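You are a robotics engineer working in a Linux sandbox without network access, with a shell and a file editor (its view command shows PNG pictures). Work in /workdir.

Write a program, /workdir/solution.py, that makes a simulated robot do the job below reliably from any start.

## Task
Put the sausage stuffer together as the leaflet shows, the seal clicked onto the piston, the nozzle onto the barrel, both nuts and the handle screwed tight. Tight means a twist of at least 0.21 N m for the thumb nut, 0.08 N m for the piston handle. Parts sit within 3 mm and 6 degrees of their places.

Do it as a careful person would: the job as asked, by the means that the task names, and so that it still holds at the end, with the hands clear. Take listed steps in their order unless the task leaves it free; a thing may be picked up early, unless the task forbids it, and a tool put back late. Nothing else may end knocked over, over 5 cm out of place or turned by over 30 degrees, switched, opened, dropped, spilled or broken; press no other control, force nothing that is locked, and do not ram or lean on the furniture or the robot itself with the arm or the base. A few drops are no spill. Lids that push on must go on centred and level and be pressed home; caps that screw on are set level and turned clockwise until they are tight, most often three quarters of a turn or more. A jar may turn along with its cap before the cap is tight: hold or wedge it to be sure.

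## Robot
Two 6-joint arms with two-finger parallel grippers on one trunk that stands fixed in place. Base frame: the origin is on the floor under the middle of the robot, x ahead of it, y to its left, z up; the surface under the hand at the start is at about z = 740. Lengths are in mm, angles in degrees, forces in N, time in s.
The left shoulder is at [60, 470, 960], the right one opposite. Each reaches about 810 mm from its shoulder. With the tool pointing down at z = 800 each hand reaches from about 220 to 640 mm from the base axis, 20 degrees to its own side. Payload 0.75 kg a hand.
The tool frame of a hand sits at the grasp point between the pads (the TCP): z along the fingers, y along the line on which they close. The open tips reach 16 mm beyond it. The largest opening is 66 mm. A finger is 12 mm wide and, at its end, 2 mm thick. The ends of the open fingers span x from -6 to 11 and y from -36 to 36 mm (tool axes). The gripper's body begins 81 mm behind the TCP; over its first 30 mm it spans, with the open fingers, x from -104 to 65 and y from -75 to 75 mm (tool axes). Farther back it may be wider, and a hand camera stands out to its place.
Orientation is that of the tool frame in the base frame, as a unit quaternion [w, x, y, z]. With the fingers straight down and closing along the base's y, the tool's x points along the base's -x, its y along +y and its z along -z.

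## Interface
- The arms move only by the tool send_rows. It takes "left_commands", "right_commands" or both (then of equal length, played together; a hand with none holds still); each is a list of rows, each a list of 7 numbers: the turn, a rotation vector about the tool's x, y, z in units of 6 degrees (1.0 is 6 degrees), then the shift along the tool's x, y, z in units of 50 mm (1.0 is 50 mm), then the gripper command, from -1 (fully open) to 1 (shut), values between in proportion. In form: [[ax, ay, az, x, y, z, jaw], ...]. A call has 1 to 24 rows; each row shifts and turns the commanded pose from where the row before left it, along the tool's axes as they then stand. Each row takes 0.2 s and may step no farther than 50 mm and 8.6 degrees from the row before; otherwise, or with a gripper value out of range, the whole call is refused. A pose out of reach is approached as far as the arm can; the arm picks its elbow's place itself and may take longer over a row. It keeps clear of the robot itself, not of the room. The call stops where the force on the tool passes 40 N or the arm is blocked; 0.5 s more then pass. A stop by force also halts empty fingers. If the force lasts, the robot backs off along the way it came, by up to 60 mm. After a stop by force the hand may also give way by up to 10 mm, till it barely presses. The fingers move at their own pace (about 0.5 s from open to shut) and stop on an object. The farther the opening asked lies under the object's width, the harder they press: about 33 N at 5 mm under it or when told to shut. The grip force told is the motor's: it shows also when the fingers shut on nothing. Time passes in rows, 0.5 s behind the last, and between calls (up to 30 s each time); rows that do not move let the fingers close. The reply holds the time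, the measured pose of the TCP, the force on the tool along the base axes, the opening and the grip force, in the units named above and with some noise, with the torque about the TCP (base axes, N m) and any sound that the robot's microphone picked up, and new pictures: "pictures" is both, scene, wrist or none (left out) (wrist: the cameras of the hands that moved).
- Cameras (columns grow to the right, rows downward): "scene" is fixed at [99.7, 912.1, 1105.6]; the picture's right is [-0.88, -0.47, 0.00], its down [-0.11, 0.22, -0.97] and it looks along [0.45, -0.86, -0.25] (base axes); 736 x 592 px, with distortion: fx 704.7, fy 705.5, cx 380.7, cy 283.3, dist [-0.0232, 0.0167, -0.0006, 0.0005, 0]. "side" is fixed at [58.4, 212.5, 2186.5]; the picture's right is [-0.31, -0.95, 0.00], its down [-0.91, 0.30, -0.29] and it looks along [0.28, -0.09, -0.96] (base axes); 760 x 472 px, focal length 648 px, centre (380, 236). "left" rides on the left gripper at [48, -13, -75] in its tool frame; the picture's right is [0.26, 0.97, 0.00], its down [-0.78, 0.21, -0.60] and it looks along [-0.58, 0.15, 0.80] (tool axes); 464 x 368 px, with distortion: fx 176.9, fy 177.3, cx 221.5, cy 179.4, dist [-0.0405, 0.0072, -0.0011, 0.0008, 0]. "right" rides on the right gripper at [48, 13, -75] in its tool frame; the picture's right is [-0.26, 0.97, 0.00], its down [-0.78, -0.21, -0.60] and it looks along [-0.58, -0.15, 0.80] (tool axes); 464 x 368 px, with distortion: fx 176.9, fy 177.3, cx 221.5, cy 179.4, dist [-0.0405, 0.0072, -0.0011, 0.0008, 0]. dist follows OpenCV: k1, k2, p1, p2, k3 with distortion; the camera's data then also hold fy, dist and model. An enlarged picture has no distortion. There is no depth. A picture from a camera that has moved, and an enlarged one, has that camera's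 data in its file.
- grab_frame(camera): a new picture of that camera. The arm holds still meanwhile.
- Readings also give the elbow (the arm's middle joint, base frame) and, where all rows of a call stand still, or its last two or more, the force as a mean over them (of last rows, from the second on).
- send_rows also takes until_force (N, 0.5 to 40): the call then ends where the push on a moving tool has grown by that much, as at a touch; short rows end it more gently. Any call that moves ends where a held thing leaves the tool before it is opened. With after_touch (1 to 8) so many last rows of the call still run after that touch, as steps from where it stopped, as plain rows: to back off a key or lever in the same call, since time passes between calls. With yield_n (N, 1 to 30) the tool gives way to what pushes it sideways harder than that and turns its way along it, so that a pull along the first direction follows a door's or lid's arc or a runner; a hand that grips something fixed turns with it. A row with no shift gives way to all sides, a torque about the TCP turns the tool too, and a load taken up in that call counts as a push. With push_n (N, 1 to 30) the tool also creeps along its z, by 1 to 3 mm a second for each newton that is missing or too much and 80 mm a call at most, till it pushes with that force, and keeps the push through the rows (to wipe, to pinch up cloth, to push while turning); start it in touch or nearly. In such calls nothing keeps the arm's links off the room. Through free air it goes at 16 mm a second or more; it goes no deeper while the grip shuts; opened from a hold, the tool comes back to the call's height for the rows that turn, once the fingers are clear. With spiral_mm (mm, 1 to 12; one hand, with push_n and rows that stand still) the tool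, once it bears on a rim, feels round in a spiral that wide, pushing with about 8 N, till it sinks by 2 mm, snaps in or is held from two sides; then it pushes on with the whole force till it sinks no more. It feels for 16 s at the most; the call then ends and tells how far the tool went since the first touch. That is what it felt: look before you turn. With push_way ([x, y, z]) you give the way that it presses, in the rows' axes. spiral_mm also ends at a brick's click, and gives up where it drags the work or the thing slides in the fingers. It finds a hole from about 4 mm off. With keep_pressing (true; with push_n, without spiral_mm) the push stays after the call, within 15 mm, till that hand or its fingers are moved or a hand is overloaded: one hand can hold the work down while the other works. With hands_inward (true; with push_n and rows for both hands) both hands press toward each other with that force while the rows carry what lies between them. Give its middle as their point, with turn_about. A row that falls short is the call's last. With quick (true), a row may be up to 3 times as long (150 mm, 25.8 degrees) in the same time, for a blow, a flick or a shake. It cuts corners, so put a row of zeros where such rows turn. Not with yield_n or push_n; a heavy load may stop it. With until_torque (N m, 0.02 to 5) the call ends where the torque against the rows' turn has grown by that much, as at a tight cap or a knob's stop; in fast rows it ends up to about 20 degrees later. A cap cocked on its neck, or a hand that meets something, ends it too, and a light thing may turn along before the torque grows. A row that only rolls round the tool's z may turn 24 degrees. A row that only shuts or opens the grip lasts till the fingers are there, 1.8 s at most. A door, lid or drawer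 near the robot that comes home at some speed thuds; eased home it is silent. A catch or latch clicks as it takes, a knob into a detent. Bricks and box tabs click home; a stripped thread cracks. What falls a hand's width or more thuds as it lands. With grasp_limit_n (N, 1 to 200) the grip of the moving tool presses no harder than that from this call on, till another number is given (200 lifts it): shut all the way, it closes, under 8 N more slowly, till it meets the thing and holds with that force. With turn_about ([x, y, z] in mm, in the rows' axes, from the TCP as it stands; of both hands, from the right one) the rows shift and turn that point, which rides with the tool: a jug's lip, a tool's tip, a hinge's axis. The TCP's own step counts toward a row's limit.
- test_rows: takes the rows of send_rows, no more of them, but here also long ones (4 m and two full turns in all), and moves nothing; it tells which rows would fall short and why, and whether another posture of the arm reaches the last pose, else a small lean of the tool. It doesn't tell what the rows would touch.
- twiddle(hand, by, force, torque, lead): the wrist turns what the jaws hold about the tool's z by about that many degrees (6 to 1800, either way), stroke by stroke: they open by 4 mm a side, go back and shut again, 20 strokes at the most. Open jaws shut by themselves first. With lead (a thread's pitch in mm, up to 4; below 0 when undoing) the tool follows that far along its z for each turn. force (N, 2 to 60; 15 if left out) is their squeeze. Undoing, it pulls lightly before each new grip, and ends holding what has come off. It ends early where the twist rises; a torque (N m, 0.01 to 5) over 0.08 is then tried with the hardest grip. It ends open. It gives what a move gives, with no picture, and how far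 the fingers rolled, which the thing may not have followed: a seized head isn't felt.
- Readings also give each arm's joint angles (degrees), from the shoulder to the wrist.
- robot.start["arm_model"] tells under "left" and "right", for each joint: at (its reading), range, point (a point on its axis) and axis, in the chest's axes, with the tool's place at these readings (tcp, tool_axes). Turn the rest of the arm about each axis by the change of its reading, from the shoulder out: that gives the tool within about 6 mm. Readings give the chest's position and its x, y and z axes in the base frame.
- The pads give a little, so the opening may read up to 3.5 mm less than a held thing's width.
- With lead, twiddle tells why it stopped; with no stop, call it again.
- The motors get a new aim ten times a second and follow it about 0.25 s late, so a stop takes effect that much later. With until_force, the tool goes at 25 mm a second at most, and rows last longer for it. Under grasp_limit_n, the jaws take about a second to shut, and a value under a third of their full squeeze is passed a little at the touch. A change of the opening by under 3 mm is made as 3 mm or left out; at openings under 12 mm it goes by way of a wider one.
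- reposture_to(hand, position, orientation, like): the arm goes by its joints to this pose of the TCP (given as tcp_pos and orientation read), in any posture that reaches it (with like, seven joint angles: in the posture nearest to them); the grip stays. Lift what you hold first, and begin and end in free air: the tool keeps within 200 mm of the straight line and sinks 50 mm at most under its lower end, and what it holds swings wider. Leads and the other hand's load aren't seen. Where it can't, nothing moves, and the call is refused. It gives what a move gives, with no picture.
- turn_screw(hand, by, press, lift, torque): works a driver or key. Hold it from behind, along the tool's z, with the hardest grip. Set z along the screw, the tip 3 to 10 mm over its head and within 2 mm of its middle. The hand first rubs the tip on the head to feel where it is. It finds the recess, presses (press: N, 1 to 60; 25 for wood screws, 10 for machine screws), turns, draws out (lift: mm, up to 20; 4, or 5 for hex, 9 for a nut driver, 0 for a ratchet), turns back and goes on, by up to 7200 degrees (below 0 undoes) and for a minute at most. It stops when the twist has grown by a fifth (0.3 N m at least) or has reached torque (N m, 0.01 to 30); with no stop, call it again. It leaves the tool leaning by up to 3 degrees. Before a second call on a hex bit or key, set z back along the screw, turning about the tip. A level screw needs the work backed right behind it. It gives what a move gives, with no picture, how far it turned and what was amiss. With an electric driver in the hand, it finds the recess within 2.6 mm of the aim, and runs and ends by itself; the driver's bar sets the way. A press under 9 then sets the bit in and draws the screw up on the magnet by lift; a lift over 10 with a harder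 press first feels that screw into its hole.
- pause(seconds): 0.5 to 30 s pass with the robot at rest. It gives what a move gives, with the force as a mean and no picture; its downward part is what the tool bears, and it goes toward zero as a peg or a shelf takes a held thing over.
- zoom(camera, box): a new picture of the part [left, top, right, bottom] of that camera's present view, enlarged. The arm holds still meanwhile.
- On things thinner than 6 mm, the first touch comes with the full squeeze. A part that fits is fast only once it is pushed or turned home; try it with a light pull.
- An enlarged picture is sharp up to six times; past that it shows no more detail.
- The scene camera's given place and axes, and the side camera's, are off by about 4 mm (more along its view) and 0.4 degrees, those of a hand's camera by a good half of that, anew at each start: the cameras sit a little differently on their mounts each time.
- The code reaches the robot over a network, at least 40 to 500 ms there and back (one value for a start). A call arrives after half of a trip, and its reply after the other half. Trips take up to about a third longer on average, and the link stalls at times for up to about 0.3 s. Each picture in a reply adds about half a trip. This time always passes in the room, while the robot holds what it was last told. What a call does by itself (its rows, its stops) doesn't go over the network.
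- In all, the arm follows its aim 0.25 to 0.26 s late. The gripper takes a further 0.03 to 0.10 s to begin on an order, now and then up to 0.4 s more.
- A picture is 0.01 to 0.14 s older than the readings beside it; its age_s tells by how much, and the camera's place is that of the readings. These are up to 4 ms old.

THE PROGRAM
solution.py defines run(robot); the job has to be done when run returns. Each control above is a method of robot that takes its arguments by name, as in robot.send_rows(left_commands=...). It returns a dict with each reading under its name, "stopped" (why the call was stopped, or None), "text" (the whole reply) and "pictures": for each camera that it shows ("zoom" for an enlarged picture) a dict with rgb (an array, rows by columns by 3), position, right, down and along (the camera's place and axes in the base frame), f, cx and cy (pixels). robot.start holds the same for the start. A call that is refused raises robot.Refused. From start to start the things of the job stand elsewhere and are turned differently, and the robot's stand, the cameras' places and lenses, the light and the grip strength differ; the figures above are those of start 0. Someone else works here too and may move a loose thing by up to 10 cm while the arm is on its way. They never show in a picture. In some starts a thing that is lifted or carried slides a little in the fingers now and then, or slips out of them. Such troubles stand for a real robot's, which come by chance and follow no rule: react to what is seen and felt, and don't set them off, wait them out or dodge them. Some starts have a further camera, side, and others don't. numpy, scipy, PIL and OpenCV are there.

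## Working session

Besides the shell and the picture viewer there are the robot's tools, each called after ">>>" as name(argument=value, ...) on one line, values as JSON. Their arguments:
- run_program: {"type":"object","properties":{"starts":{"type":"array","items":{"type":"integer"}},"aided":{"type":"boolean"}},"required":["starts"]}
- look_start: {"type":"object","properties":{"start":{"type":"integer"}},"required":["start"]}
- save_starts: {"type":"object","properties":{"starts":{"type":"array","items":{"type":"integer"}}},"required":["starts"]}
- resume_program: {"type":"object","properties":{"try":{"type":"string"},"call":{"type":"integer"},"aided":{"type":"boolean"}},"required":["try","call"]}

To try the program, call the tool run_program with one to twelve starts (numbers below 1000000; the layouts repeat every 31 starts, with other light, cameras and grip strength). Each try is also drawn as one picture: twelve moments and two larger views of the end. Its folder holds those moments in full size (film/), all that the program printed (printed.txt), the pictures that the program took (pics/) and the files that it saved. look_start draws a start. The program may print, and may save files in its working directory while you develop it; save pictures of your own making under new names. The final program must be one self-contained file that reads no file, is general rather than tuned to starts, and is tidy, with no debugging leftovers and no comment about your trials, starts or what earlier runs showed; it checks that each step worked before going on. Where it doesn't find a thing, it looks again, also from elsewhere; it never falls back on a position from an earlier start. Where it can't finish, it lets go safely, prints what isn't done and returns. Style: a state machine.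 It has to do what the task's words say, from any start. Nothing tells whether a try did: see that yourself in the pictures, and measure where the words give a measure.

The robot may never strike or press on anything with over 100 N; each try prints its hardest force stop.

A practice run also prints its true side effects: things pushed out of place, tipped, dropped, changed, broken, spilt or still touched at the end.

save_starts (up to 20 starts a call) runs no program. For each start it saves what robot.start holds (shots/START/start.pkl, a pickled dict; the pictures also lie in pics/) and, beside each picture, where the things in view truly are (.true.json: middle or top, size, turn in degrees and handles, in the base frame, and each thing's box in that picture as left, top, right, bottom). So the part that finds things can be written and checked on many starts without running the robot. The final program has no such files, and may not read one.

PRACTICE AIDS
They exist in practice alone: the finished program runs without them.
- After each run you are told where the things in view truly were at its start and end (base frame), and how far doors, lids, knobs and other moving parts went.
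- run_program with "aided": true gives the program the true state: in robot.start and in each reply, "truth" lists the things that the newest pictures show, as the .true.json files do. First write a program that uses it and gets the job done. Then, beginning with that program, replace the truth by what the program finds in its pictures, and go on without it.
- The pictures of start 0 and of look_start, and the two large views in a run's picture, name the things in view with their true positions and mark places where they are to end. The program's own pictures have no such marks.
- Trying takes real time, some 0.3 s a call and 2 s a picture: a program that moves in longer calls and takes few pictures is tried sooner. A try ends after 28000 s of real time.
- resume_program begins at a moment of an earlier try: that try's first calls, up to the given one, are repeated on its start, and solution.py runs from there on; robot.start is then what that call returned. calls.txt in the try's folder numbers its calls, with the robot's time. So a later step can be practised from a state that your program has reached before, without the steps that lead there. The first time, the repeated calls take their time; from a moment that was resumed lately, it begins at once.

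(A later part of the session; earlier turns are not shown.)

```bash
cd /workdir && cat src/parts.py src/world.py
```

```text
from shapes import *

# ------------------------------------------------------------------- parts

TABLE, TRAY_FLOOR = 740.0, 744.0
FEET, PLATE, CUP_FLOOR, CUP_TOP = 4.0, 18.0, 19.0, 52.0
POST_Y, POST_SHOULDER, STUD_TOP = 75.0, 150.0, 172.0
OUTLET_Z, COLLAR_X, SPIGOT_X, BARREL_TOP = 22.0, 55.0, 74.0, 110.0
FLANGE, HUB_TOP, ROD_TOP, PISTON_TOP = 8.0, 20.0, 175.0, 184.0
BRIDGE_THICKNESS, NUT_SEAT = 14.0, 164.0


def base_mesh():
    """Origin on the table under the cup; x out of the slot, y along the posts."""
    section = ((40.8, PLATE), (40.8, CUP_TOP), (47.2, CUP_TOP), (47.2, PLATE))
    cup = np.array([[r * heading(a + s * (360 - 2 * a)) + z * UP
                     for r, z in section for a in [np.degrees(np.arcsin(11.9 / r))]]
                    for s in np.linspace(0, 1, 45)])
    cup = np.array([np.tile(cup[0].mean(0), (4, 1)), *cup, np.tile(cup[-1].mean(0), (4, 1))])
    edge = oblong(62.5, 100, 19.5)
    post = [(0, PLATE), (8, PLATE), (8, POST_SHOULDER), (3.9, POST_SHOULDER),
            (3.9, STUD_TOP - 1), (2.9, STUD_TOP), (0, STUD_TOP)]
    return Mesh((extrude([(edge, FEET), (edge, PLATE - 1), (oblong(61.5, 99, 18.5), PLATE)]), RED), (cup, RED),
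                *[(revolve(post, 24, shift(y=y)), STEEL) for y in (POST_Y, -POST_Y)])


def barrel_mesh():
    """Origin in the middle of its bottom; x along the outlet."""
    body = [(0, 0), (40, 0), (40, 108), (42.5, 108), (42.5, BARREL_TOP), (37.9, BARREL_TOP), (37.9, 4), (0, 4)]
    outlet = [(11, 39), (11, 50), (14.5, 50), (14.5, COLLAR_X), (11, COLLAR_X), (11, SPIGOT_X - 1.2),
              (9.8, SPIGOT_X), (7.9, SPIGOT_X), (7.9, 40), (0, 40)]
    return Mesh((revolve(body), STEEL), (revolve(outlet, 24, shift(z=OUTLET_Z) @ ry(90)), STEEL))


def nozzle_mesh():
    """Origin in the wide mouth; x towards the thin end."""
    wall = [(11.3, 0), (15, 0), (15, 26), (9.5, 40), (7.5, 100), (6.1, 100), (6.1, 40), (11.3, 26), (11.3, 0)]
    return Mesh((revolve(wall, 32, ry(90)), WHITE))


def piston_mesh():
    """Origin in the middle of its face; x towards a corner of the six-sided rod."""
    head = [(0, 0), (34, 0), (36, 2), (36, FLANGE), (29, FLANGE), (29, HUB_TOP - 1.5), (27.5, HUB_TOP), (0, HUB_TOP)]
    rod = [(0, HUB_TOP), (8, HUB_TOP), (8, ROD_TOP), (0, ROD_TOP)]
    stud = [(3.9, ROD_TOP), (3.9, PISTON_TOP - 1), (2.9, PISTON_TOP), (0, PISTON_TOP)]
    return Mesh((revolve(head), WHITE), (revolve(rod, 6), STEEL), (revolve(stud, 16), STEEL))


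def seal_mesh():
    return Mesh((revolve([(29.3, 0), (35.5, 0), (36.5, 1), (36.5, 11), (35.5, 12), (29.3, 12), (29.3, 0)]), RED))


def bridge_mesh():
    """Origin under the middle hole; y along its length."""
    edge, top = oblong(17, 93, 16.5), BRIDGE_THICKNESS
    holes = [(revolve([(r + 0.01, top), (r, top), (r, top - 1)], 24, shift(y=y)), STEEL)
             for r, y in ((8.9, 0), (4.9, POST_Y), (4.9, -POST_Y))]
    return Mesh((extrude([(edge, 0), (edge, top)]), RED), *holes)


def nut_mesh():
    """Origin under the thread; x towards one of the six lobes."""
    lobes = np.array([(15 + np.cos(np.radians(6 * a))) * heading(a)[:2] for a in np.arange(0, 360, 7.5)])
    return Mesh((revolve([(0, 0), (10, 0), (10, 7)], 24), STEEL),
                (extrude([(lobes, 7), (lobes, 18), (lobes / 2, 19.7)]), BLACK))


def handle_mesh():
    """Origin under the thread; x along the bar."""
    bar = [(0, -50), (6, -50), (8.5, -47.5), (8.5, 47.5), (6, 50), (0, 50)]
    return Mesh((revolve([(0, 0), (13, 0), (13, 28), (11, 30), (0, 30)], 32), BLACK),
                (revolve(bar, 24, shift(z=20) @ ry(90)), BLACK))


def tray_mesh():
    levels = [(0.5, 0), (0, 8), (1.5, 10), (3.5, 10), (5, 4)]
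    return Mesh((extrude([(oblong(160 - d, 140 - d, 20 - d), z) for d, z in levels]), STEEL))


# Sections of a finger: z, least and greatest x, inner and outer y.
FINGER = np.array([(-76, -20.5, 20.5, 8.5, 27.5), (-57, -20.5, 20.5, 7.5, 27.5), (-55, -24.8, 24.9, 7.3, 27.5),
                   (-50, -28, 28.2, 7.2, 27.3), (-46.8, -27.3, 26.4, 6.65, 26.5), (-36.2, -23.1, 17.6, 5.5, 24.9),
                   (-28, -19.7, 16.2, 4.6, 21.8), (16, -1.7, 8.4, -0.3, 1.36)])
TIP_X, TIP_Z, WIDEST = 2.5, 16.0, 66.0


def finger_mesh(side):
    def loft(sections):
        return extrude([(rectangle(x0, x1, *sorted((side * y0, side * y1))), z) for z, x0, x1, y0, y1 in sections])
    return Mesh((loft(FINGER[:-2]), HIDDEN), (loft(FINGER[-3:]), STEEL))


MESH = {"base": base_mesh(), "barrel": barrel_mesh(), "nozzle": nozzle_mesh(), "piston": piston_mesh(),
        "seal": seal_mesh(), "bridge": bridge_mesh(), "nut": nut_mesh(), "handle": handle_mesh(),
        "tray": tray_mesh()}
FINGER_MESH = {side: finger_mesh(side) for side in (1, -1)}


def gripper_mesh(hand):
    y = -12.6 * (1 if hand == "left" else -1)
    blocks = [block(-23, 23, -76, 76, -101, -76), block(-38, 25, -22, 22, -200, -101), block(25, 65, y - 12, y + 12, -100, -80),
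              block(-23.5, 23.5, -24, 24, -14, 14, shift(-88, 0, -121) @ ry(27)), block(-72, -38, -22, 22, -140, -112)]
    return Mesh(*[(rings, HIDDEN) for rings in blocks])


GRIPPER_MESH = {hand: gripper_mesh(hand) for hand in SIDE}
LINK_MESH = Mesh((block(-28, 28, -28, 28, -30, 330), HIDDEN))


def kind_of(name):
    return name.split()[-1]


def fingers(opening):
    return [(FINGER_MESH[side], shift(y=side * opening / 2)) for side in (1, -1)]
from see import *

# ------------------------------------------------------------- world model

CAMERA_MOUNT = {"left": frame((47.7, -12.6, -75), turn((-31.16, -24.0, 72.47))),
                "right": frame((47.7, 12.6, -75), turn((-25.66, -33.4, 100.8)))}
MID_POSTURE = np.array([40.0, 20.0, 85.0, 0.0, 70.0, 0.0])
DRIFT = np.array([0.04, 0.04, 0.06, 0.1, 0.1, 0.1])
# An arm's errors: joint offsets, their slopes, their local drift, the shoulder's pose, two link lengths.
OFFSET, SLOPE, LOCAL, ROOT, LINKS = slice(0, 6), slice(6, 12), slice(12, 18), slice(18, 24), slice(24, 26)
ARM_SIGMA = np.r_[1.2, 1, 1, 3.5, 2.5, 2.5, 0.3, 0.4, 0.4, 0.3, 0.3, 0.1, DRIFT, 4, 4, 3, 0.6, 0.6, 0.01, 1.5, 1.5]
EXACT = (0.01,) * 6


class World:
    """A Kalman filter over a tree of frames: the arms' errors, the cameras and the parts."""

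    def __init__(self):
        self.P = np.diag(np.tile(ARM_SIGMA, 2) ** 2)
        self.errors = {hand: np.zeros(len(ARM_SIGMA)) for hand in SIDE}
        self.slots = {hand + " wrist": slice(k * len(ARM_SIGMA), (k + 1) * len(ARM_SIGMA))
                      for k, hand in enumerate(SIDE)}
        self.joints, self.openings = {}, {}
        self.parents, self.locals, self.parts = {}, {}, []
        self.dead_ends, self.screwing = [], None
        for hand in SIDE:
            self.put(hand, np.eye(4), (0.4, 0.4, 0.7, 0.1, 0.1, 0.1), hand + " wrist")
            self.put(hand + " camera", CAMERA_MOUNT[hand], (2, 2, 4, 0.25, 0.25, 0.25), hand + " wrist")

    def put(self, name, local, sigmas, parent=None):
        """Set a frame anew, with the uncertainty `sigmas` in its own axes."""
        if name not in self.slots:
            self.slots[name] = slice(len(self.P), len(self.P) + 6)
            self.P = np.pad(self.P, (0, 6))
        self.parents[name], self.locals[name] = parent, local
        self.parts = self.parts + [part for part in self.parents if kind_of(part) in MESH
                                   and part not in self.parts and self.rides_on(part, name)]
        self.P[self.slots[name]] = self.P[:, self.slots[name]] = 0
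        self.loosen(name, sigmas)

    def forget(self, name):
        """A part, and all that is on it, is no longer known to be anywhere."""
        self.attach(name, None)
        self.parts = [part for part in self.parts if not self.rides_on(part, name)]

    def imagine(self, name, local, parent=None):
        """A copy for planning, with one part elsewhere."""
        other = copy.copy(self)
        other.locals, other.parents = {**self.locals, name: local}, {**self.parents, name: parent}
        other.parts = [*self.parts, *([] if name in self.parts else [name])]
        return other

    def loosen(self, name, sigmas, pivot=np.eye(4)):
        """A frame may have moved by `sigmas`, about the frame `pivot` fixed in it."""
        A = carry(inv(pivot))
        self.P[self.slots[name], self.slots[name]] += A @ np.diag(np.square(sigmas)) @ A.T

    def pivot(self, name):
        """The frame in a part about which it is apt to move: the hand that holds it, or its middle, set level."""
        if self.parents[name] in SIDE:
            return inv(self.locals[name])
        return frame(MESH[kind_of(name)].middle * [1, 1, tilt_of(self.pose(name)) > 30], self.pose(name)[:3, :3].T)

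    def loosened(self, name, sigmas):
        """A copy in which a part may have moved by `sigmas` about its pivot."""
        other = copy.copy(self)
        other.P = self.P.copy()
        other.loosen(name, sigmas, self.pivot(name))
        return other

    def spun(self, name, angle):
        """A copy in which a part has turned about its axis, without what is on it."""
        other, slot, A = self.loosened(name, EXACT), self.slots[name], carry(rz(angle))
        other.locals = {part: rz(-angle) @ T if self.parents[part] == name else T for part, T in self.locals.items()}
        other.locals[name] = self.locals[name] @ rz(angle)
        other.P[slot] = A @ other.P[slot]
        other.P[:, slot] = other.P[:, slot] @ A.T
        other.loosen(name, (0.5, 0.5, 0.2, 0.1, 0.1, 6))
        return other

    def attach(self, name, parent):
        """From now on the frame moves with another one (None: with the table)."""
        self.locals[name], J = self.relative(name, parent)
        self.parents[name] = parent
        F = np.eye(len(self.P))
        F[self.slots[name]] = J
        self.P = F @ self.P @ F.T

    def move_joints(self, hand, q):
        if hand in self.joints:
            keep = math.exp(-0.5 * np.linalg.norm((q - self.joints[hand]) * [1, 1, 1, 0.5, 0.5, 0.3]) / 20)
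            k = self.slots[hand + " wrist"].start + np.arange(LOCAL.start, LOCAL.stop)
            self.errors[hand][LOCAL] *= keep
            self.P[k] *= keep
            self.P[:, k] *= keep
            self.P[k, k] += (1 - keep ** 2) * DRIFT ** 2
        self.joints[hand] = q

    def wrist(self, hand, q, with_jacobian=False):
        """Where the tool frame truly is when the joints read q."""
        e, spread = self.errors[hand], (q - MID_POSTURE) / 60
        tool, points, axes = chain(hand, q + e[OFFSET] + e[SLOPE] * spread + e[LOCAL])
        links, root = unit(np.diff(points[1:4], axis=0)), frame(shoulder(hand))
        T = root @ twist(e[ROOT]) @ inv(root) @ frame(e[LINKS] @ links) @ tool
        if not with_jacobian:
            return T
        Rt = tool[:3, :3].T
        joints = np.vstack([Rt @ np.radians(cross(axes, tool[:3, 3] - points)).T, Rt @ axes.T])
        return T, np.c_[joints, joints * spread, joints, carry(inv(root) @ tool), np.r_[Rt @ links.T, np.zeros((3, 2))]]

    def tool(self, hand, q):
        return self.wrist(hand, q) @ self.locals[hand]

    def solve(self, hand, T, near):
        """The joint readings near `near` at which the fingers truly have the pose T, or None."""
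        q = near
        for _ in range(3):
            q = inverse(hand, T @ inv(self.tool(hand, q)) @ forward(hand, q), q)
            if q is None:
                break
        return q

    def postures(self, hand, T):
        """About the joint readings for each of many poses of the fingers."""
        e, root = self.errors[hand], frame(shoulder(hand))
        return inverses(hand, root @ inv(twist(e[ROOT])) @ inv(root) @ T) - e[OFFSET]

    def pose(self, name):
        if name is None:
            return np.eye(4)
        if name.endswith("wrist"):
            return self.wrist(name.split()[0], self.joints[name.split()[0]])
        return self.pose(self.parents[name]) @ self.locals[name]

    def locate(self, name):
        """A frame's pose, and its twist for a change of the state."""
        J = np.zeros((6, len(self.P)))
        if name is None:
            return np.eye(4), J
        if name.endswith("wrist"):
            T, J[:, self.slots[name]] = self.wrist(name.split()[0], self.joints[name.split()[0]], True)
            return T, J
        T, J = self.locate(self.parents[name])
        J = carry(self.locals[name]) @ J
        J[:, self.slots[name]] += np.eye(6)
        return T @ self.locals[name], J

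    def relative(self, name, other):
        (T, J), (S, K) = self.locate(name), self.locate(other)
        L = inv(S) @ T
        return L, J - carry(L) @ K

    def doubt(self, name, other=None, pivot=np.eye(4)):
        """The uncertainty of one frame (at `pivot`) against another."""
        J = carry(pivot) @ self.relative(name, other)[1]
        return np.sqrt(np.diag(J @ self.P @ J.T))

    def nudge(self, dx):
        for name, slot in self.slots.items():
            if name.endswith("wrist"):
                self.errors[name.split()[0]] += dx[slot]
            else:
                self.locals[name] = self.locals[name] @ twist(dx[slot])

    def update(self, name, other, measured, information, gradient=np.zeros(6), noise=np.zeros((6, 6))):
        """Take in a measured pose of one frame in another."""
        applied = np.zeros(len(self.P))
        for _ in range(3):
            T, J = self.relative(name, other)
            gain = self.P @ J.T @ np.linalg.inv(np.eye(6) + information @ (J @ self.P @ J.T + noise))
            dx = gain @ (information @ (untwist(inv(T) @ measured) + J @ applied) + gradient)
            self.nudge(dx - applied)
            applied = dx
        self.P = self.P - gain @ information @ J @ self.P
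        self.P = (self.P + self.P.T) / 2

    def rests(self, name, height, other=None, sigmas=(0.2, 0.15)):
        """Take in that a part stands level, with its origin at that height in another frame."""
        T = self.relative(name, other)[0]
        level = frame((T[0, 3], T[1, 3], height)) @ rz(yaw_of(T))
        self.update(name, other, level, np.diag([0, 0, sigmas[0] ** -2, sigmas[1] ** -2, sigmas[1] ** -2, 0]))

    def rides_on(self, name, carrier):
        return name is not None and (name == carrier or self.rides_on(self.parents.get(name), carrier))

    def footing(self, name):
        """The part at the bottom of the stack that a part is in; None if a hand holds it."""
        if name not in self.parts:
            return None
        return name if self.parents[name] is None else self.footing(self.parents[name])

    def group(self, name, carrier=None):
        """The parts that move with a frame, with their poses in it (or in `carrier`)."""
        back = inv(self.pose(carrier or name))
        return [(part, back @ self.pose(part)) for part in self.parts if self.rides_on(part, name)]

    def meshes(self, name):
        return fingers(self.openings[name]) if name in SIDE else [(MESH[kind_of(name)], np.eye(4))]

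    def screens(self, camera, without):
        """Everything that may hide something, in the camera's frame."""
        back = inv(self.pose(camera))
        found = [(mesh, back @ self.pose(name) @ local) for name in self.parts + list(SIDE)
                 if name != without and kind_of(name) != "tray" for mesh, local in self.meshes(name)]
        for hand in SIDE:
            if not camera.startswith(hand):
                points = chain(hand, self.joints[hand])[1]
                found.append((GRIPPER_MESH[hand], back @ self.pose(hand)))
                found += [(LINK_MESH, back @ frame(a, swing(UP, b - a))) for a, b in zip(points[1:3], points[2:4])]
        return found

    def expect(self, name, camera):
        """A thing's expected pose before a camera, its uncertainty, and the part of that due to the picture."""
        T, J = self.relative(name, camera)
        ray = T[:3, :3].T @ T[:3, 3]
        noise = np.diag(np.square([0.12, 0.12, 0.12, 0.1, 0.1, 0.1]))
        noise[:3, :3] += np.outer(ray, ray) * 0.006 ** 2
        return T, J @ self.P @ J.T + noise, noise

    def fit(self, picture, camera, name):
        T, covariance, _ = self.expect(name, camera)
        return Fit(picture, self.meshes(name), T, covariance, self.screens(camera, name))

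    def accept(self, camera, name, fit):
        self.update(name, camera, fit.pose, fit.information, fit.gradient, self.expect(name, camera)[2])
```

```bash
cd /workdir && cat src/room.py src/plan.py
```

```text
from world import *

# --------------------------------------------------------------- clearance


def prism(hx, hy, r, z0, z1, T=np.eye(4), wall=1e6):
    """A solid for distance tests: a rounded rectangle, hollow if `wall` is given, from z0 to z1."""
    return T @ shift(z=(z0 + z1) / 2), (hx, hy, r, wall, (z1 - z0) / 2)


def cylinder(r, z0, z1, T=np.eye(4), wall=1e6):
    return prism(r, r, r, z0, z1, T, wall)


def box(x0, x1, y0, y1, z0, z1):
    return prism((x1 - x0) / 2, (y1 - y0) / 2, 0, z0, z1, shift((x0 + x1) / 2, (y0 + y1) / 2))


def limb(a, b, r):
    return cylinder(r, -r / 2, np.linalg.norm(b - a) + r / 2, frame(a, swing(UP, b - a)))


SOLIDS = {
    "base": [prism(62.5, 100, 19.5, 0, PLATE), cylinder(47.2, PLATE, CUP_TOP, wall=6.4),
             *[cylinder(r, 0, z, shift(y=y)) for y in (POST_Y, -POST_Y) for r, z in ((8, POST_SHOULDER), (4, STUD_TOP))]],
    "barrel": [cylinder(40.5, 0, BARREL_TOP, wall=2.6), cylinder(12.5, 40, SPIGOT_X, shift(z=OUTLET_Z) @ ry(90))],
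    "nozzle": [cylinder(15, 0, 30, ry(90)), cylinder(9, 30, 100, ry(90))],
    "piston": [cylinder(36, 0, FLANGE), cylinder(29, 0, HUB_TOP), cylinder(7.8, 0, ROD_TOP), cylinder(4, 0, PISTON_TOP)],
    "seal": [cylinder(36.5, 0, 12, wall=7.2)],
    "bridge": [prism(17, 93, 16.5, 0, BRIDGE_THICKNESS)],
    "nut": [cylinder(15.5, 0, 19)],
    "handle": [cylinder(13, 0, 30), cylinder(8.5, -50, 50, shift(z=20) @ ry(90))],
    "tray": [prism(160, 140, 20, 0, 10, wall=5)],
}
CRADLE = [box(17, 25, 55.5, 94.5, 4, 25), box(78, 86, 62.5, 87.5, 4, 25)]
ROBOT = [box(-400, 180, -630, 630, 0, 830), *[cylinder(80, -130, 40, frame(shoulder(hand))) for hand in SIDE]]
TRAYS = ("left tray", "right tray")
BERTH = {"arm": 15, "robot": 6, "clutter": 5}


def gripper_body(hand):
    y = -12.6 * SIDE[hand]
    return [box(-23, 23, -76, 76, -101, -76), box(-38, 25, -22, 22, -145, -101), box(25, 65, y - 12, y + 12, -100, -76),
            prism(23.5, 24, 0, -14, 14, shift(-88, 0, -121) @ ry(27)), box(-72, -38, -22, 22, -140, -112)]


def skin(solids, spacing):
    """Points on the surface of solids."""
    points = []
    for T, (hx, hy, r, _, hz) in solids:
        corners = oblong(hx, hy, r, int(r * 1.6 / spacing) + 2)
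        sides = zip(corners, np.roll(corners, -1, 0))
        ring = np.concatenate([np.linspace(a, b, int(np.ceil(np.linalg.norm(b - a) / spacing - 1e-6)), endpoint=False)
                               for a, b in sides])
        points += [apply(T, np.c_[ring, np.full(len(ring), z)]) for z in np.linspace(-hz, hz, int(2 * hz / spacing) + 2)]
    return np.concatenate(points)


def finger_points():
    z = np.r_[16, 12, 7, np.arange(0, -72, -8.0)]
    x0, x1, y0, y1 = (np.interp(z, FINGER[:, 0], FINGER[:, k]) for k in (1, 2, 3, 4))
    x0, x1 = np.minimum(x0, TIP_X - 8), np.maximum(x1, TIP_X + 8)
    return np.concatenate([np.c_[x0 + s * (x1 - x0), y, z] for s in (0, 0.33, 0.67, 1) for y in (y0, y1)])


FINGER_POINTS = finger_points()
BODY_POINTS = {hand: skin(gripper_body(hand), 12) for hand in SIDE}
PART_POINTS = {kind: skin(solids, 12) for kind, solids in SOLIDS.items()}


def floor_height(world, points):
    """The height of what a loose part would rest on at each point."""
    height = np.full(len(points), TABLE)
    for name, half, rise in [(tray, (157, 137), TRAY_FLOOR - TABLE) for tray in TRAYS] + [("base", (62, 100), PLATE)]:
        if name in world.parts:
            height[(abs(apply(inv(world.pose(name)), points)[:, :2]) < half).all(1)] = TABLE + rise
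    return height


def work_area(world):
    """Least and greatest x and y of the part of the table that the trays show to be there."""
    corners = np.concatenate([apply(world.pose(tray), PART_POINTS["tray"])[:, :2] for tray in TRAYS])
    return corners.min(0), corners.max(0)


def thing_solids(world):
    found = [("table", *box(-400, 1500, -1500, 1500, 0, TABLE))] + [("robot", *solid) for solid in ROBOT]
    for name in world.parts:
        T = world.pose(name)
        found += [(name, T @ local, size) for local, size in SOLIDS[kind_of(name)]]
        if name in TRAYS:
            found.append(("table", *prism(160, 140, 20, 0, TRAY_FLOOR - TABLE, T)))
        if name == "left tray":
            found += [("cradle", T @ local, size) for local, size in CRADLE]
    if all(tray in world.parts for tray in TRAYS):
        back = max(world.pose(name)[0, 3] + (170 if name in TRAYS else 130)
                   for name in (*TRAYS, "base") if name in world.parts)
        found.append(("clutter", *prism(300, 1500, 0, -100, 300, shift(back, 0, TABLE) @ ry(15) @ shift(300))))
    return found


def arm_solids(world, hand):
    T, points, half = world.pose(hand), chain(hand, world.joints[hand])[1], world.openings[hand] / 2
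    solids = gripper_body(hand) + [box(-28, 28, -half - 28, half + 28, -76, -25),
                                   box(-18, 16, -half - 20, half + 20, -25, 16)]
    if world.screwing == hand:
        solids += [cylinder(110, -150, -76), cylinder(half + 32, -76, -25)]
    limbs = [limb(a, b, 45) for a, b in zip(points[1:4], [*points[2:4], apply(T, (0, 0, -150))])]
    return [("arm", T @ local, size) for local, size in solids] + [("arm", *solid) for solid in limbs]


class Room:
    """What one arm has to keep clear of, as the world model stands."""

    def __init__(self, world, hand, things=True, other_arm=True, table_weight=1.0):
        self.world, self.hand = world, hand
        found = (thing_solids(world) if things else []) + (arm_solids(world, OTHER[hand]) if other_arm else [])
        self.names = np.array([name for name, _, _ in found])
        self.back = np.array([inv(T)[:3] for _, T, _ in found], np.float32)
        self.sizes = np.array([size for _, _, size in found], np.float32)
        self.berth = np.array([BERTH.get(name, 0) for name in self.names], np.float32)
        self.weight = np.where(self.names == "table", table_weight, 1.0)

    def distances(self, points, which=slice(None)):
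        X = self.back[which] @ np.r_[points.T, [np.ones(len(points))]].astype(np.float32)
        hx, hy, r, wall, hz = self.sizes[which].T[:, :, None]
        a, b = abs(X[:, 0]) - hx + r, abs(X[:, 1]) - hy + r
        flat = np.hypot(np.maximum(a, 0), np.maximum(b, 0)) + np.minimum(np.maximum(a, b), 0) - r
        flat, up = np.maximum(flat, -flat - wall), abs(X[:, 2]) - hz
        inside = np.minimum(np.maximum(flat, up), 0)
        return np.hypot(np.maximum(flat, 0), np.maximum(up, 0)) + inside - self.berth[which, None]

    def nearest(self, points, ignore=(), within=40):
        """The least distance from the points to any solid."""
        middle = (points.min(0) + points.max(0)) / 2
        near = self.distances(middle[None])[:, 0] < np.linalg.norm(points - middle, axis=1).max() + within
        for name in ignore:
            near &= self.names != name
        return float((self.distances(points, near).min(1) * self.weight[near]).min(initial=within))

    def gaps(self, points, ignore=()):
        """The distance from each point to the nearest solid."""
        return self.distances(points, ~np.isin(self.names, ignore)).min(0, initial=1000)

    def finger_room(self, T, opening, ignore=()):
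        finger = FINGER_POINTS + [0, opening / 2, 0]
        return self.nearest(apply(T, np.r_[finger, finger * [1, -1, 1]]), ignore)

    def clearance(self, q, opening, load=(), mating=(), T=None, enough=-np.inf):
        """Room to spare for the arm at q; no more is tested once it is under `enough`. `load` lists the
        carried parts with their poses in the hand. They may touch the things `mating`."""
        T = self.world.tool(self.hand, q) if T is None else T
        carried = [name for name, _ in load]
        least = self.finger_room(T, opening, carried)
        if least > enough:
            least = min(least, self.nearest(apply(T, BODY_POINTS[self.hand]), carried) - 2)
        for name, local in load:
            if least > enough:
                least = min(least, self.nearest(apply(T @ local, PART_POINTS[kind_of(name)]), [*carried, *mating]))
        if least > enough:
            joints = chain(self.hand, q)[1]
            arm = np.r_[np.linspace(joints[2], joints[3], 9), np.linspace(joints[3], apply(T, (0, 0, -150)), 3)]
            least = min(least, self.nearest(arm, carried, 80) - 40)
        return least
from route import *

# ------------------------------------------------- grasps, rests and joints

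Grasp = namedtuple("Grasp", "pose width opening cost")
Rest = namedtuple("Rest", "pose period")
Joint = namedtuple("Joint", "target seats out entry precision span mating")
Move = namedtuple("Move", "cost hand grasp way")


def pinch(p, camera_side, lean=0.0, depth=0.0):
    """The tool frame whose pads meet at p, `depth` beyond the TCP."""
    return tool_frame(p, camera_side, lean) @ shift(-1.5 - 0.11 * depth, 0, -depth)


def nip(p, camera_side, lean):
    """The tool frame whose fingertips have their lowest corner at p."""
    return tool_frame(p, camera_side, lean) @ shift(-TIP_X - 8 * np.sign(lean), 0, -TIP_Z)


def post_grasps(y):
    return [Grasp(pinch((0, y, 64), side, lean, 6), 16, 34, 0) for side in range(0, 360, 15) for lean in (55, 68, -50)]


# The grasps, in a part's own frame, in which it can be fitted.
GRASPS = {
    "barrel": [Grasp(rz(around) @ pinch((39.5, 0, BARREL_TOP - 10), side, lean), 3, 26, (lean / 30) ** 2)
               for around in range(0, 360, 15) for side in (90, -90) for lean in range(-45, 46, 15)],
    "nozzle": [Grasp(rx(roll) @ pinch((47, 0, 0), side, sign * lean, depth), 18.5, 40,
                     (roll / 25) ** 2 + ((lean - 20) / 40) ** 2 + (depth - 5) / 5)
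               for side, sign in ((0, 1), (180, -1)) for roll in range(-30, 31, 15)
               for lean in range(-15, 61, 15) for depth in (5, 10)],
    "seal": [Grasp(rz(around) @ nip((32.9, -2 * np.sign(side * lean), 5), side, lean), 7, 24, 0)
             for around in range(0, 360, 20) for side in (90, -90) for lean in (54, -44)],
    "piston": [Grasp(pinch((0, 0, 160), side, lean, 3), 16, 40, (lean / 45) ** 2)
               for side in range(0, 360, 20) for lean in (0, 20, 40, 60, 75, -20, -40)],
    "bridge": [Grasp(nip((0, y, 2.5), side, lean), 34, 56, (lean / 25) ** 2 + (y / 20) ** 2)
               for y in (0, 20, -20) for side in (90, -90) for lean in range(-30, 46, 15)],
    "nut": [Grasp(tool_frame((0, 0, z), side), 28.5, opening, cost + (z - 20) / 4)
            for side in range(30, 360, 60) for z in (20, 25) for opening, cost in ((48, 0), (38, 1.5))],
    "handle": [Grasp(tool_frame((0, 0, 24), side), 26, opening, cost)
               for side in (0, 180) for opening, cost in ((46, 0), (36, 1.5))],
}
# Further grasps, good for moving a part to another place or onto another side.
SPARE_GRASPS = {
    "barrel": [], "nozzle": [], "bridge": [],
    "seal": [Grasp(rz(around) @ nip((32.9, 0, 3), side, lean), 7, 24, 0)
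             for around in range(0, 360, 30) for side in (90, -90) for lean in (0, 25)],
    "piston": [Grasp(pinch((0, 0, z), side, lean, 8), 16, 36, 1)
               for z in (60, 110) for side in range(0, 360, 20) for lean in (40, 60, 80, -40, -60)],
    "nut": [Grasp(pinch((0, 0, z), side, lean, 11), width, 44, cost + abs(12.5 - z) / 3)
            for first, width, cost in ((30, 28.5, 0), (0, 31.5, 1)) for side in range(first, 360, 60)
            for z in (15, 12.5, 9.5) for lean in range(-180, 180, 15)],
    "handle": [Grasp(pinch((0, 0, 17), side, lean, 6), 26, 44, (lean / 50) ** 2)
               for side in (0, 180) for lean in (20, 40, 55, -20, -40)]
    + [Grasp(shift(x, 0, 20) @ rx(roll) @ pinch((0, 0, 0), side, lean, depth), 17, opening, 1.5 + (depth > 9))
       for x in (28, -28) for roll in range(-180, 180, 15) for side in (0, 180) for lean in (0, 30, -30)
       for depth, opening in ((8, 34), (13, 24))],
}
PRESS_GAP = 6.0
SEAL_PRESSES = [Grasp(nip((0, 0, 12 + PRESS_GAP), side, lean), 64, 64, 0)
                for side in range(0, 360, 10) for lean in (54, -48)]


def lying(kind, R, period=360):
    """The rest of a part that is turned by R, with its middle over the origin."""
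    x, y, _ = apply(R, MESH[kind].middle)
    return Rest(shift(-x, -y, -apply(R, MESH[kind].triangles)[..., 2].min()) @ R, period)


# How a part can lie on a level surface, the usual way first, and the turn after which it looks the same.
RESTS = {
    "base": [Rest(np.eye(4), 360)],
    "tray": [Rest(rz(105), 180)],
    "barrel": [Rest(np.eye(4), 360), *[lying("barrel", ry(88.7) @ rz(roll)) for roll in (66, -66)],
               lying("barrel", rx(180))],
    "nozzle": [lying("nozzle", ry(5.8)), Rest(shift(-50, 0, 20), 360)],
    "seal": [Rest(np.eye(4), 1)],
    "piston": [Rest(np.eye(4), 60), lying("piston", ry(100))],
    "bridge": [Rest(np.eye(4), 180)],
    "nut": [Rest(np.eye(4), 60), *[lying("nut", ry(tilt) @ rz(30)) for tilt in (90, 58)], lying("nut", rx(180), 60)],
    "handle": [Rest(np.eye(4), 180), lying("handle", rx(90)), lying("handle", rx(180), 180)],
}


def turned(seat, step):
    return [seat @ rz(angle) for angle in range(0, 360, step)]


# Where each part belongs: its seats in the target, the way out of them, how far out it first meets
# the target, how well it has to be lined up there, the size of the view for that, and what it may touch.
JOINTS = {
    "barrel": Joint("base", [shift(z=CUP_FLOOR)], UP, 33, (0.4, 0.4, 0.8, 0.4, 0.4, 0.6), 70, ["base"]),
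    "nozzle": Joint("barrel", [shift(COLLAR_X, 0, OUTLET_Z) @ rx(roll) for roll in range(-75, 76, 15)],
                    heading(0), 19, (0.6, 0.3, 0.3, 99, 0.6, 0.6), 55, ["base", "barrel"]),
    "seal": Joint("piston", turned(shift(z=17), 20), UP, 170, (1, 1, 1.5, 1.5, 1.5, 99), 55, ["piston"]),
    "piston": Joint("barrel", turned(shift(z=4), 15), UP, 106, (0.5, 0.5, 1, 0.5, 0.5, 99), 55, ["barrel", "base"]),
    "bridge": Joint("base", turned(shift(z=POST_SHOULDER), 180), UP, 57, (0.5, 0.5, 1, 0.5, 0.5, 0.4), 95,
                    ["base", "piston"]),
    "nut": Joint("base", [seat for y in (POST_Y, -POST_Y) for seat in turned(shift(0, y, NUT_SEAT), 20)],
                 UP, 8, (0.3, 0.3, 0.6, 1, 1, 99), 35, ["base", "bridge"]),
    "handle": Joint("piston", turned(shift(z=ROD_TOP), 20), UP, 9, (0.3, 0.3, 0.6, 1, 1, 99), 50, ["piston"]),
}
NUTS = ("first nut", "second nut")
LOOSE_PARTS = ("barrel", "nozzle", "seal", "piston", "bridge", *NUTS, "handle")
HOVER, BACK_OFF, RELAY_COST = 16.0, 45.0, 6.0
GRIPPER_CORNERS = np.array([(x, y, z) for x, half, z in ((-5, 8, 16), (10, 8, 16), (-23, 76, -76), (23, 76, -76),
                                                         (-100, 24, -100), (65, 20, -76)) for y in (half, -half)])


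def is_mounted(world, name):
    return name in world.parts and world.parents[name] == JOINTS[kind_of(name)].target


def free_seats(world, name):
    joint = JOINTS[kind_of(name)]
    taken = [world.locals[nut][:3, 3] for nut in NUTS if name in NUTS and nut != name and is_mounted(world, nut)]
    return [seat for seat in joint.seats if all(np.linalg.norm(seat[:3, 3] - p) > 30 for p in taken)]


def rank(T):
    """0 for a part that is the right way up, 1 on its side, 2 upside down."""
    return round(tilt_of(T) / 90)


class Planner:
    """Chooses hands, grasps and places, for the world as it stands or as it might."""

    def __init__(self, world):
        self.world = world
        self.rooms = {hand: Room(world, hand, other_arm=False, table_weight=4) for hand in SIDE}

    def effort(self, hand, poses):
        """The strain of poses of a hand, and more for those like one that it has lately failed to get to."""
        cost = strain(self.world.postures(hand, poses))
        for T in [T for failed, T in self.world.dead_ends if failed == hand]:
            off = poses - T
            cost = cost + 5 * ((np.linalg.norm(off[..., :3, 3], axis=-1) < 150)
                               & (np.linalg.norm(off[..., :3, :3], axis=(-1, -2)) < 0.55))
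        return cost

    def clearance(self, hand, poses, opening, load=(), mating=(), least=40.0, floor=1.0):
        for T, q in zip(poses, self.world.postures(hand, poses)):
            if least > floor:
                least = min(least, self.rooms[hand].clearance(q, opening, load, [*mating, "table"], T, floor))
        return least

    def choose(self, name, ways, grasps, mating=(), hands=tuple(SIDE), extra=0.0, back_off=BACK_OFF):
        """The easiest move of a part, or None. Each way lists the poses that the part has to take."""
        world, at, ways, options = self.world, self.world.pose(name), np.array(ways), []
        if not len(ways):
            return None
        grasps = [g for g in grasps if apply(at @ g.pose, GRIPPER_CORNERS)[:, 2].min() > TABLE]
        G = np.array([g.pose for g in grasps]).reshape(-1, 1, 4, 4)
        approach = at @ G @ [shift(z=-back) for back in (0, back_off / 2, back_off)]
        for hand in hands:
            taking = self.effort(hand, approach).max(1)
            usable = np.flatnonzero(np.isfinite(taking))
            costs = self.effort(hand, ways @ G[usable, None]).max(2, initial=0) + extra
            for g, row in zip(usable, costs + taking[usable, None]):
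                options += [(row[w] + grasps[g].cost, hand, g, w) for w in np.argsort(row)[:12] if np.isfinite(row[w])]
        spare, best, group = {}, None, world.group(name)
        for cost, hand, g, w in sorted(options)[:2000]:
            if best is not None and cost > best.cost - 0.4:
                break
            grasp = grasps[g]
            if (hand, g) not in spare:
                closing = [self.rooms[hand].finger_room(approach[g, 0], width, [part for part, _ in group])
                           for width in np.arange(grasp.width, grasp.opening, 6)]
                spare[hand, g] = self.clearance(hand, approach[g], grasp.opening, least=min(closing, default=40))
            if spare[hand, g] > 1:
                load = [(part, inv(grasp.pose) @ local) for part, local in group]
                least = self.clearance(hand, ways[w, ::-1] @ grasp.pose, grasp.width + 7, load, mating, spare[hand, g])
                cost += (max(9 - least, 0) / 4) ** 2
                if least > 1 and (best is None or cost < best.cost):
                    best = Move(cost, hand, grasp, ways[w])
        return best

    def take(self, name, grasps, hands=tuple(SIDE), back_off=BACK_OFF):
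        """The easiest way of merely taking hold of a part, or None."""
        return self.choose(name, np.zeros((1, 0, 4, 4)), grasps, hands=hands, back_off=back_off)

    def onward(self, hand, ways, mating=(), extra=0.0):
        """The easiest of some ways for the part that a hand holds, or None."""
        load, opening = self.world.group(hand), self.world.openings[hand] + 7
        held = next(local for part, local in load if self.world.parents[part] == hand)
        costs, options = self.effort(hand, ways @ inv(held)).max(1) + extra, []
        for w in np.argsort(costs)[:min(60, np.isfinite(costs).sum())]:
            if not options or costs[w] < min(options)[0]:
                least = self.clearance(hand, ways[w, ::-1] @ inv(held), opening, load, mating, floor=-2)
                options += [(costs[w] + (max(9 - least, 0) / 4) ** 2, w)] if least > -2 else []
        return ways[min(options)[1]] if options else None

    def ways_in(self, name):
        joint = JOINTS[kind_of(name)]
        steps = np.linspace(joint.entry + HOVER, 0, 2 + joint.entry // 60)
        target = self.world.pose(joint.target)
        return np.array([[target @ frame(x * joint.out) @ seat for x in steps] for seat in free_seats(self.world, name)])

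    def direct(self, name):
        """The move that brings a part from where it lies into its seat, or None."""
        return self.choose(name, self.ways_in(name), GRASPS[kind_of(name)], JOINTS[kind_of(name)].mating)

    def spots(self, name, count=6000, any_way_up=False):
        """Free places on the table and the trays for a part: upright, or on its side if it is upside down now."""
        world, kind, scatter = self.world, kind_of(name), np.random.default_rng(0)
        low, high = work_area(world)
        rests = np.array([rest.pose for rest in RESTS[kind][:2 if any_way_up or rank(world.pose(name)) == 2 else 1]
                          if kind != "nozzle" or tilt_of(rest.pose)])
        places = twists(scatter.uniform((max(low[0], 215), low[1], 0, 0, 0, -180), (*high, 0, 0, 0, 180), (count, 6)))
        places[:, 2, 3] = np.minimum(floor_height(world, places[:, :3, 3]), TRAY_FLOOR)
        poses = places @ rests[np.arange(count) % len(rests)]
        X = scatter.permutation(PART_POINTS[kind])[:30] @ poses[:, :3, :3].transpose(0, 2, 1) + poses[:, None, :3, 3]
        X[..., 2] = np.minimum(X[..., 2], TABLE + 9)
        room = self.rooms["left"].gaps(X.reshape(-1, 3), ["table", *[part for part, _ in world.group(name)]])
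        inside = ((X[..., :2] > low) & (X[..., :2] < high)).all((1, 2))
        return poses[inside & (room.reshape(count, -1).min(1) > 10)]

    def put_aside(self, name, spots, extra, grasps=None, hands=tuple(SIDE)):
        """The easiest move of a part to one of the spots, each with an extra cost."""
        reach = [np.maximum(np.linalg.norm(spots[:, :3, 3] - shoulder(hand), axis=1),
                            np.linalg.norm(self.world.pose(name)[:3, 3] - shoulder(hand))) for hand in hands]
        guess = extra + (np.maximum(np.min(reach, 0) - 630, 0) / 50) ** 2 + 1000 * (np.min(reach, 0) > 790)
        order = np.argsort(guess)[:min(250, np.isfinite(extra).sum())]
        ways = np.stack([shift(z=30) @ spots[order], spots[order]], 1)
        grasps = grasps or GRASPS[kind_of(name)] + SPARE_GRASPS[kind_of(name)]
        return self.choose(name, ways, grasps, hands=hands, extra=extra[order])

    def prospects(self, name, poses):
        """For each pose of a part: about how hard it is to fit from there, and how remote it is otherwise."""
        world, grasps = self.world, GRASPS[kind_of(name)]
        G, onward, remote = np.array([g.pose for g in grasps]), [], []
        ranks = np.array([rank(T) for T in poses])
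        for hand in SIDE:
            giving = strain(world.postures(hand, self.ways_in(name) @ G[:, None, None])).max(2).min(1)
            giving += [g.cost for g in grasps]
            best = np.argsort(giving)[:24]
            onward.append((strain(world.postures(hand, poses[:, None] @ G[best])) + giving[best]).min(1))
            remote.append(giving.min() + np.maximum(np.linalg.norm(poses[:, :3, 3] - shoulder(hand), axis=1), 450) / 15)
        return np.where(ranks == 0, np.min(onward, 0), np.inf), np.min(remote, 0) + 30 * ranks

    def moves(self, name, relays=3, aside=None, spots=None):
        """The moves that bring a part into its seat, by way of other places if need be; none if there is no way.
        With `aside`, the planner of the world in which the first move is made, that one is to one of `spots`."""
        direct = None if aside else self.direct(name)
        found = [[direct]] if direct else []
        if relays and (not direct or direct.cost > RELAY_COST + 4):
            spots = self.spots(name) if spots is None else spots
            onward, remote = self.prospects(name, np.r_[spots, [self.world.pose(name)]])
            nearer = np.where((remote < remote[-1] - 4) | bool(aside), remote, np.inf)
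            for extra, further in [(onward[:-1], 0)] * 4 + [(nearer[:-1], relays - 1)] * 2 * (not direct and relays > 1):
                move = (aside or self).put_aside(name, spots, extra)
                if move:
                    off = np.linalg.norm(spots - move.way[-1], axis=(1, 2))
                    rest = Planner(self.world.imagine(name, move.way[-1])).moves(name, further)
                    if rest:
                        found.append([move._replace(cost=move.cost - extra[off.argmin()] + RELAY_COST), *rest])
                        break
                    extra[off < 30] = np.inf
                else:
                    extra[:] = np.inf
        return min(found, key=lambda moves: sum(move.cost for move in moves), default=[])
```

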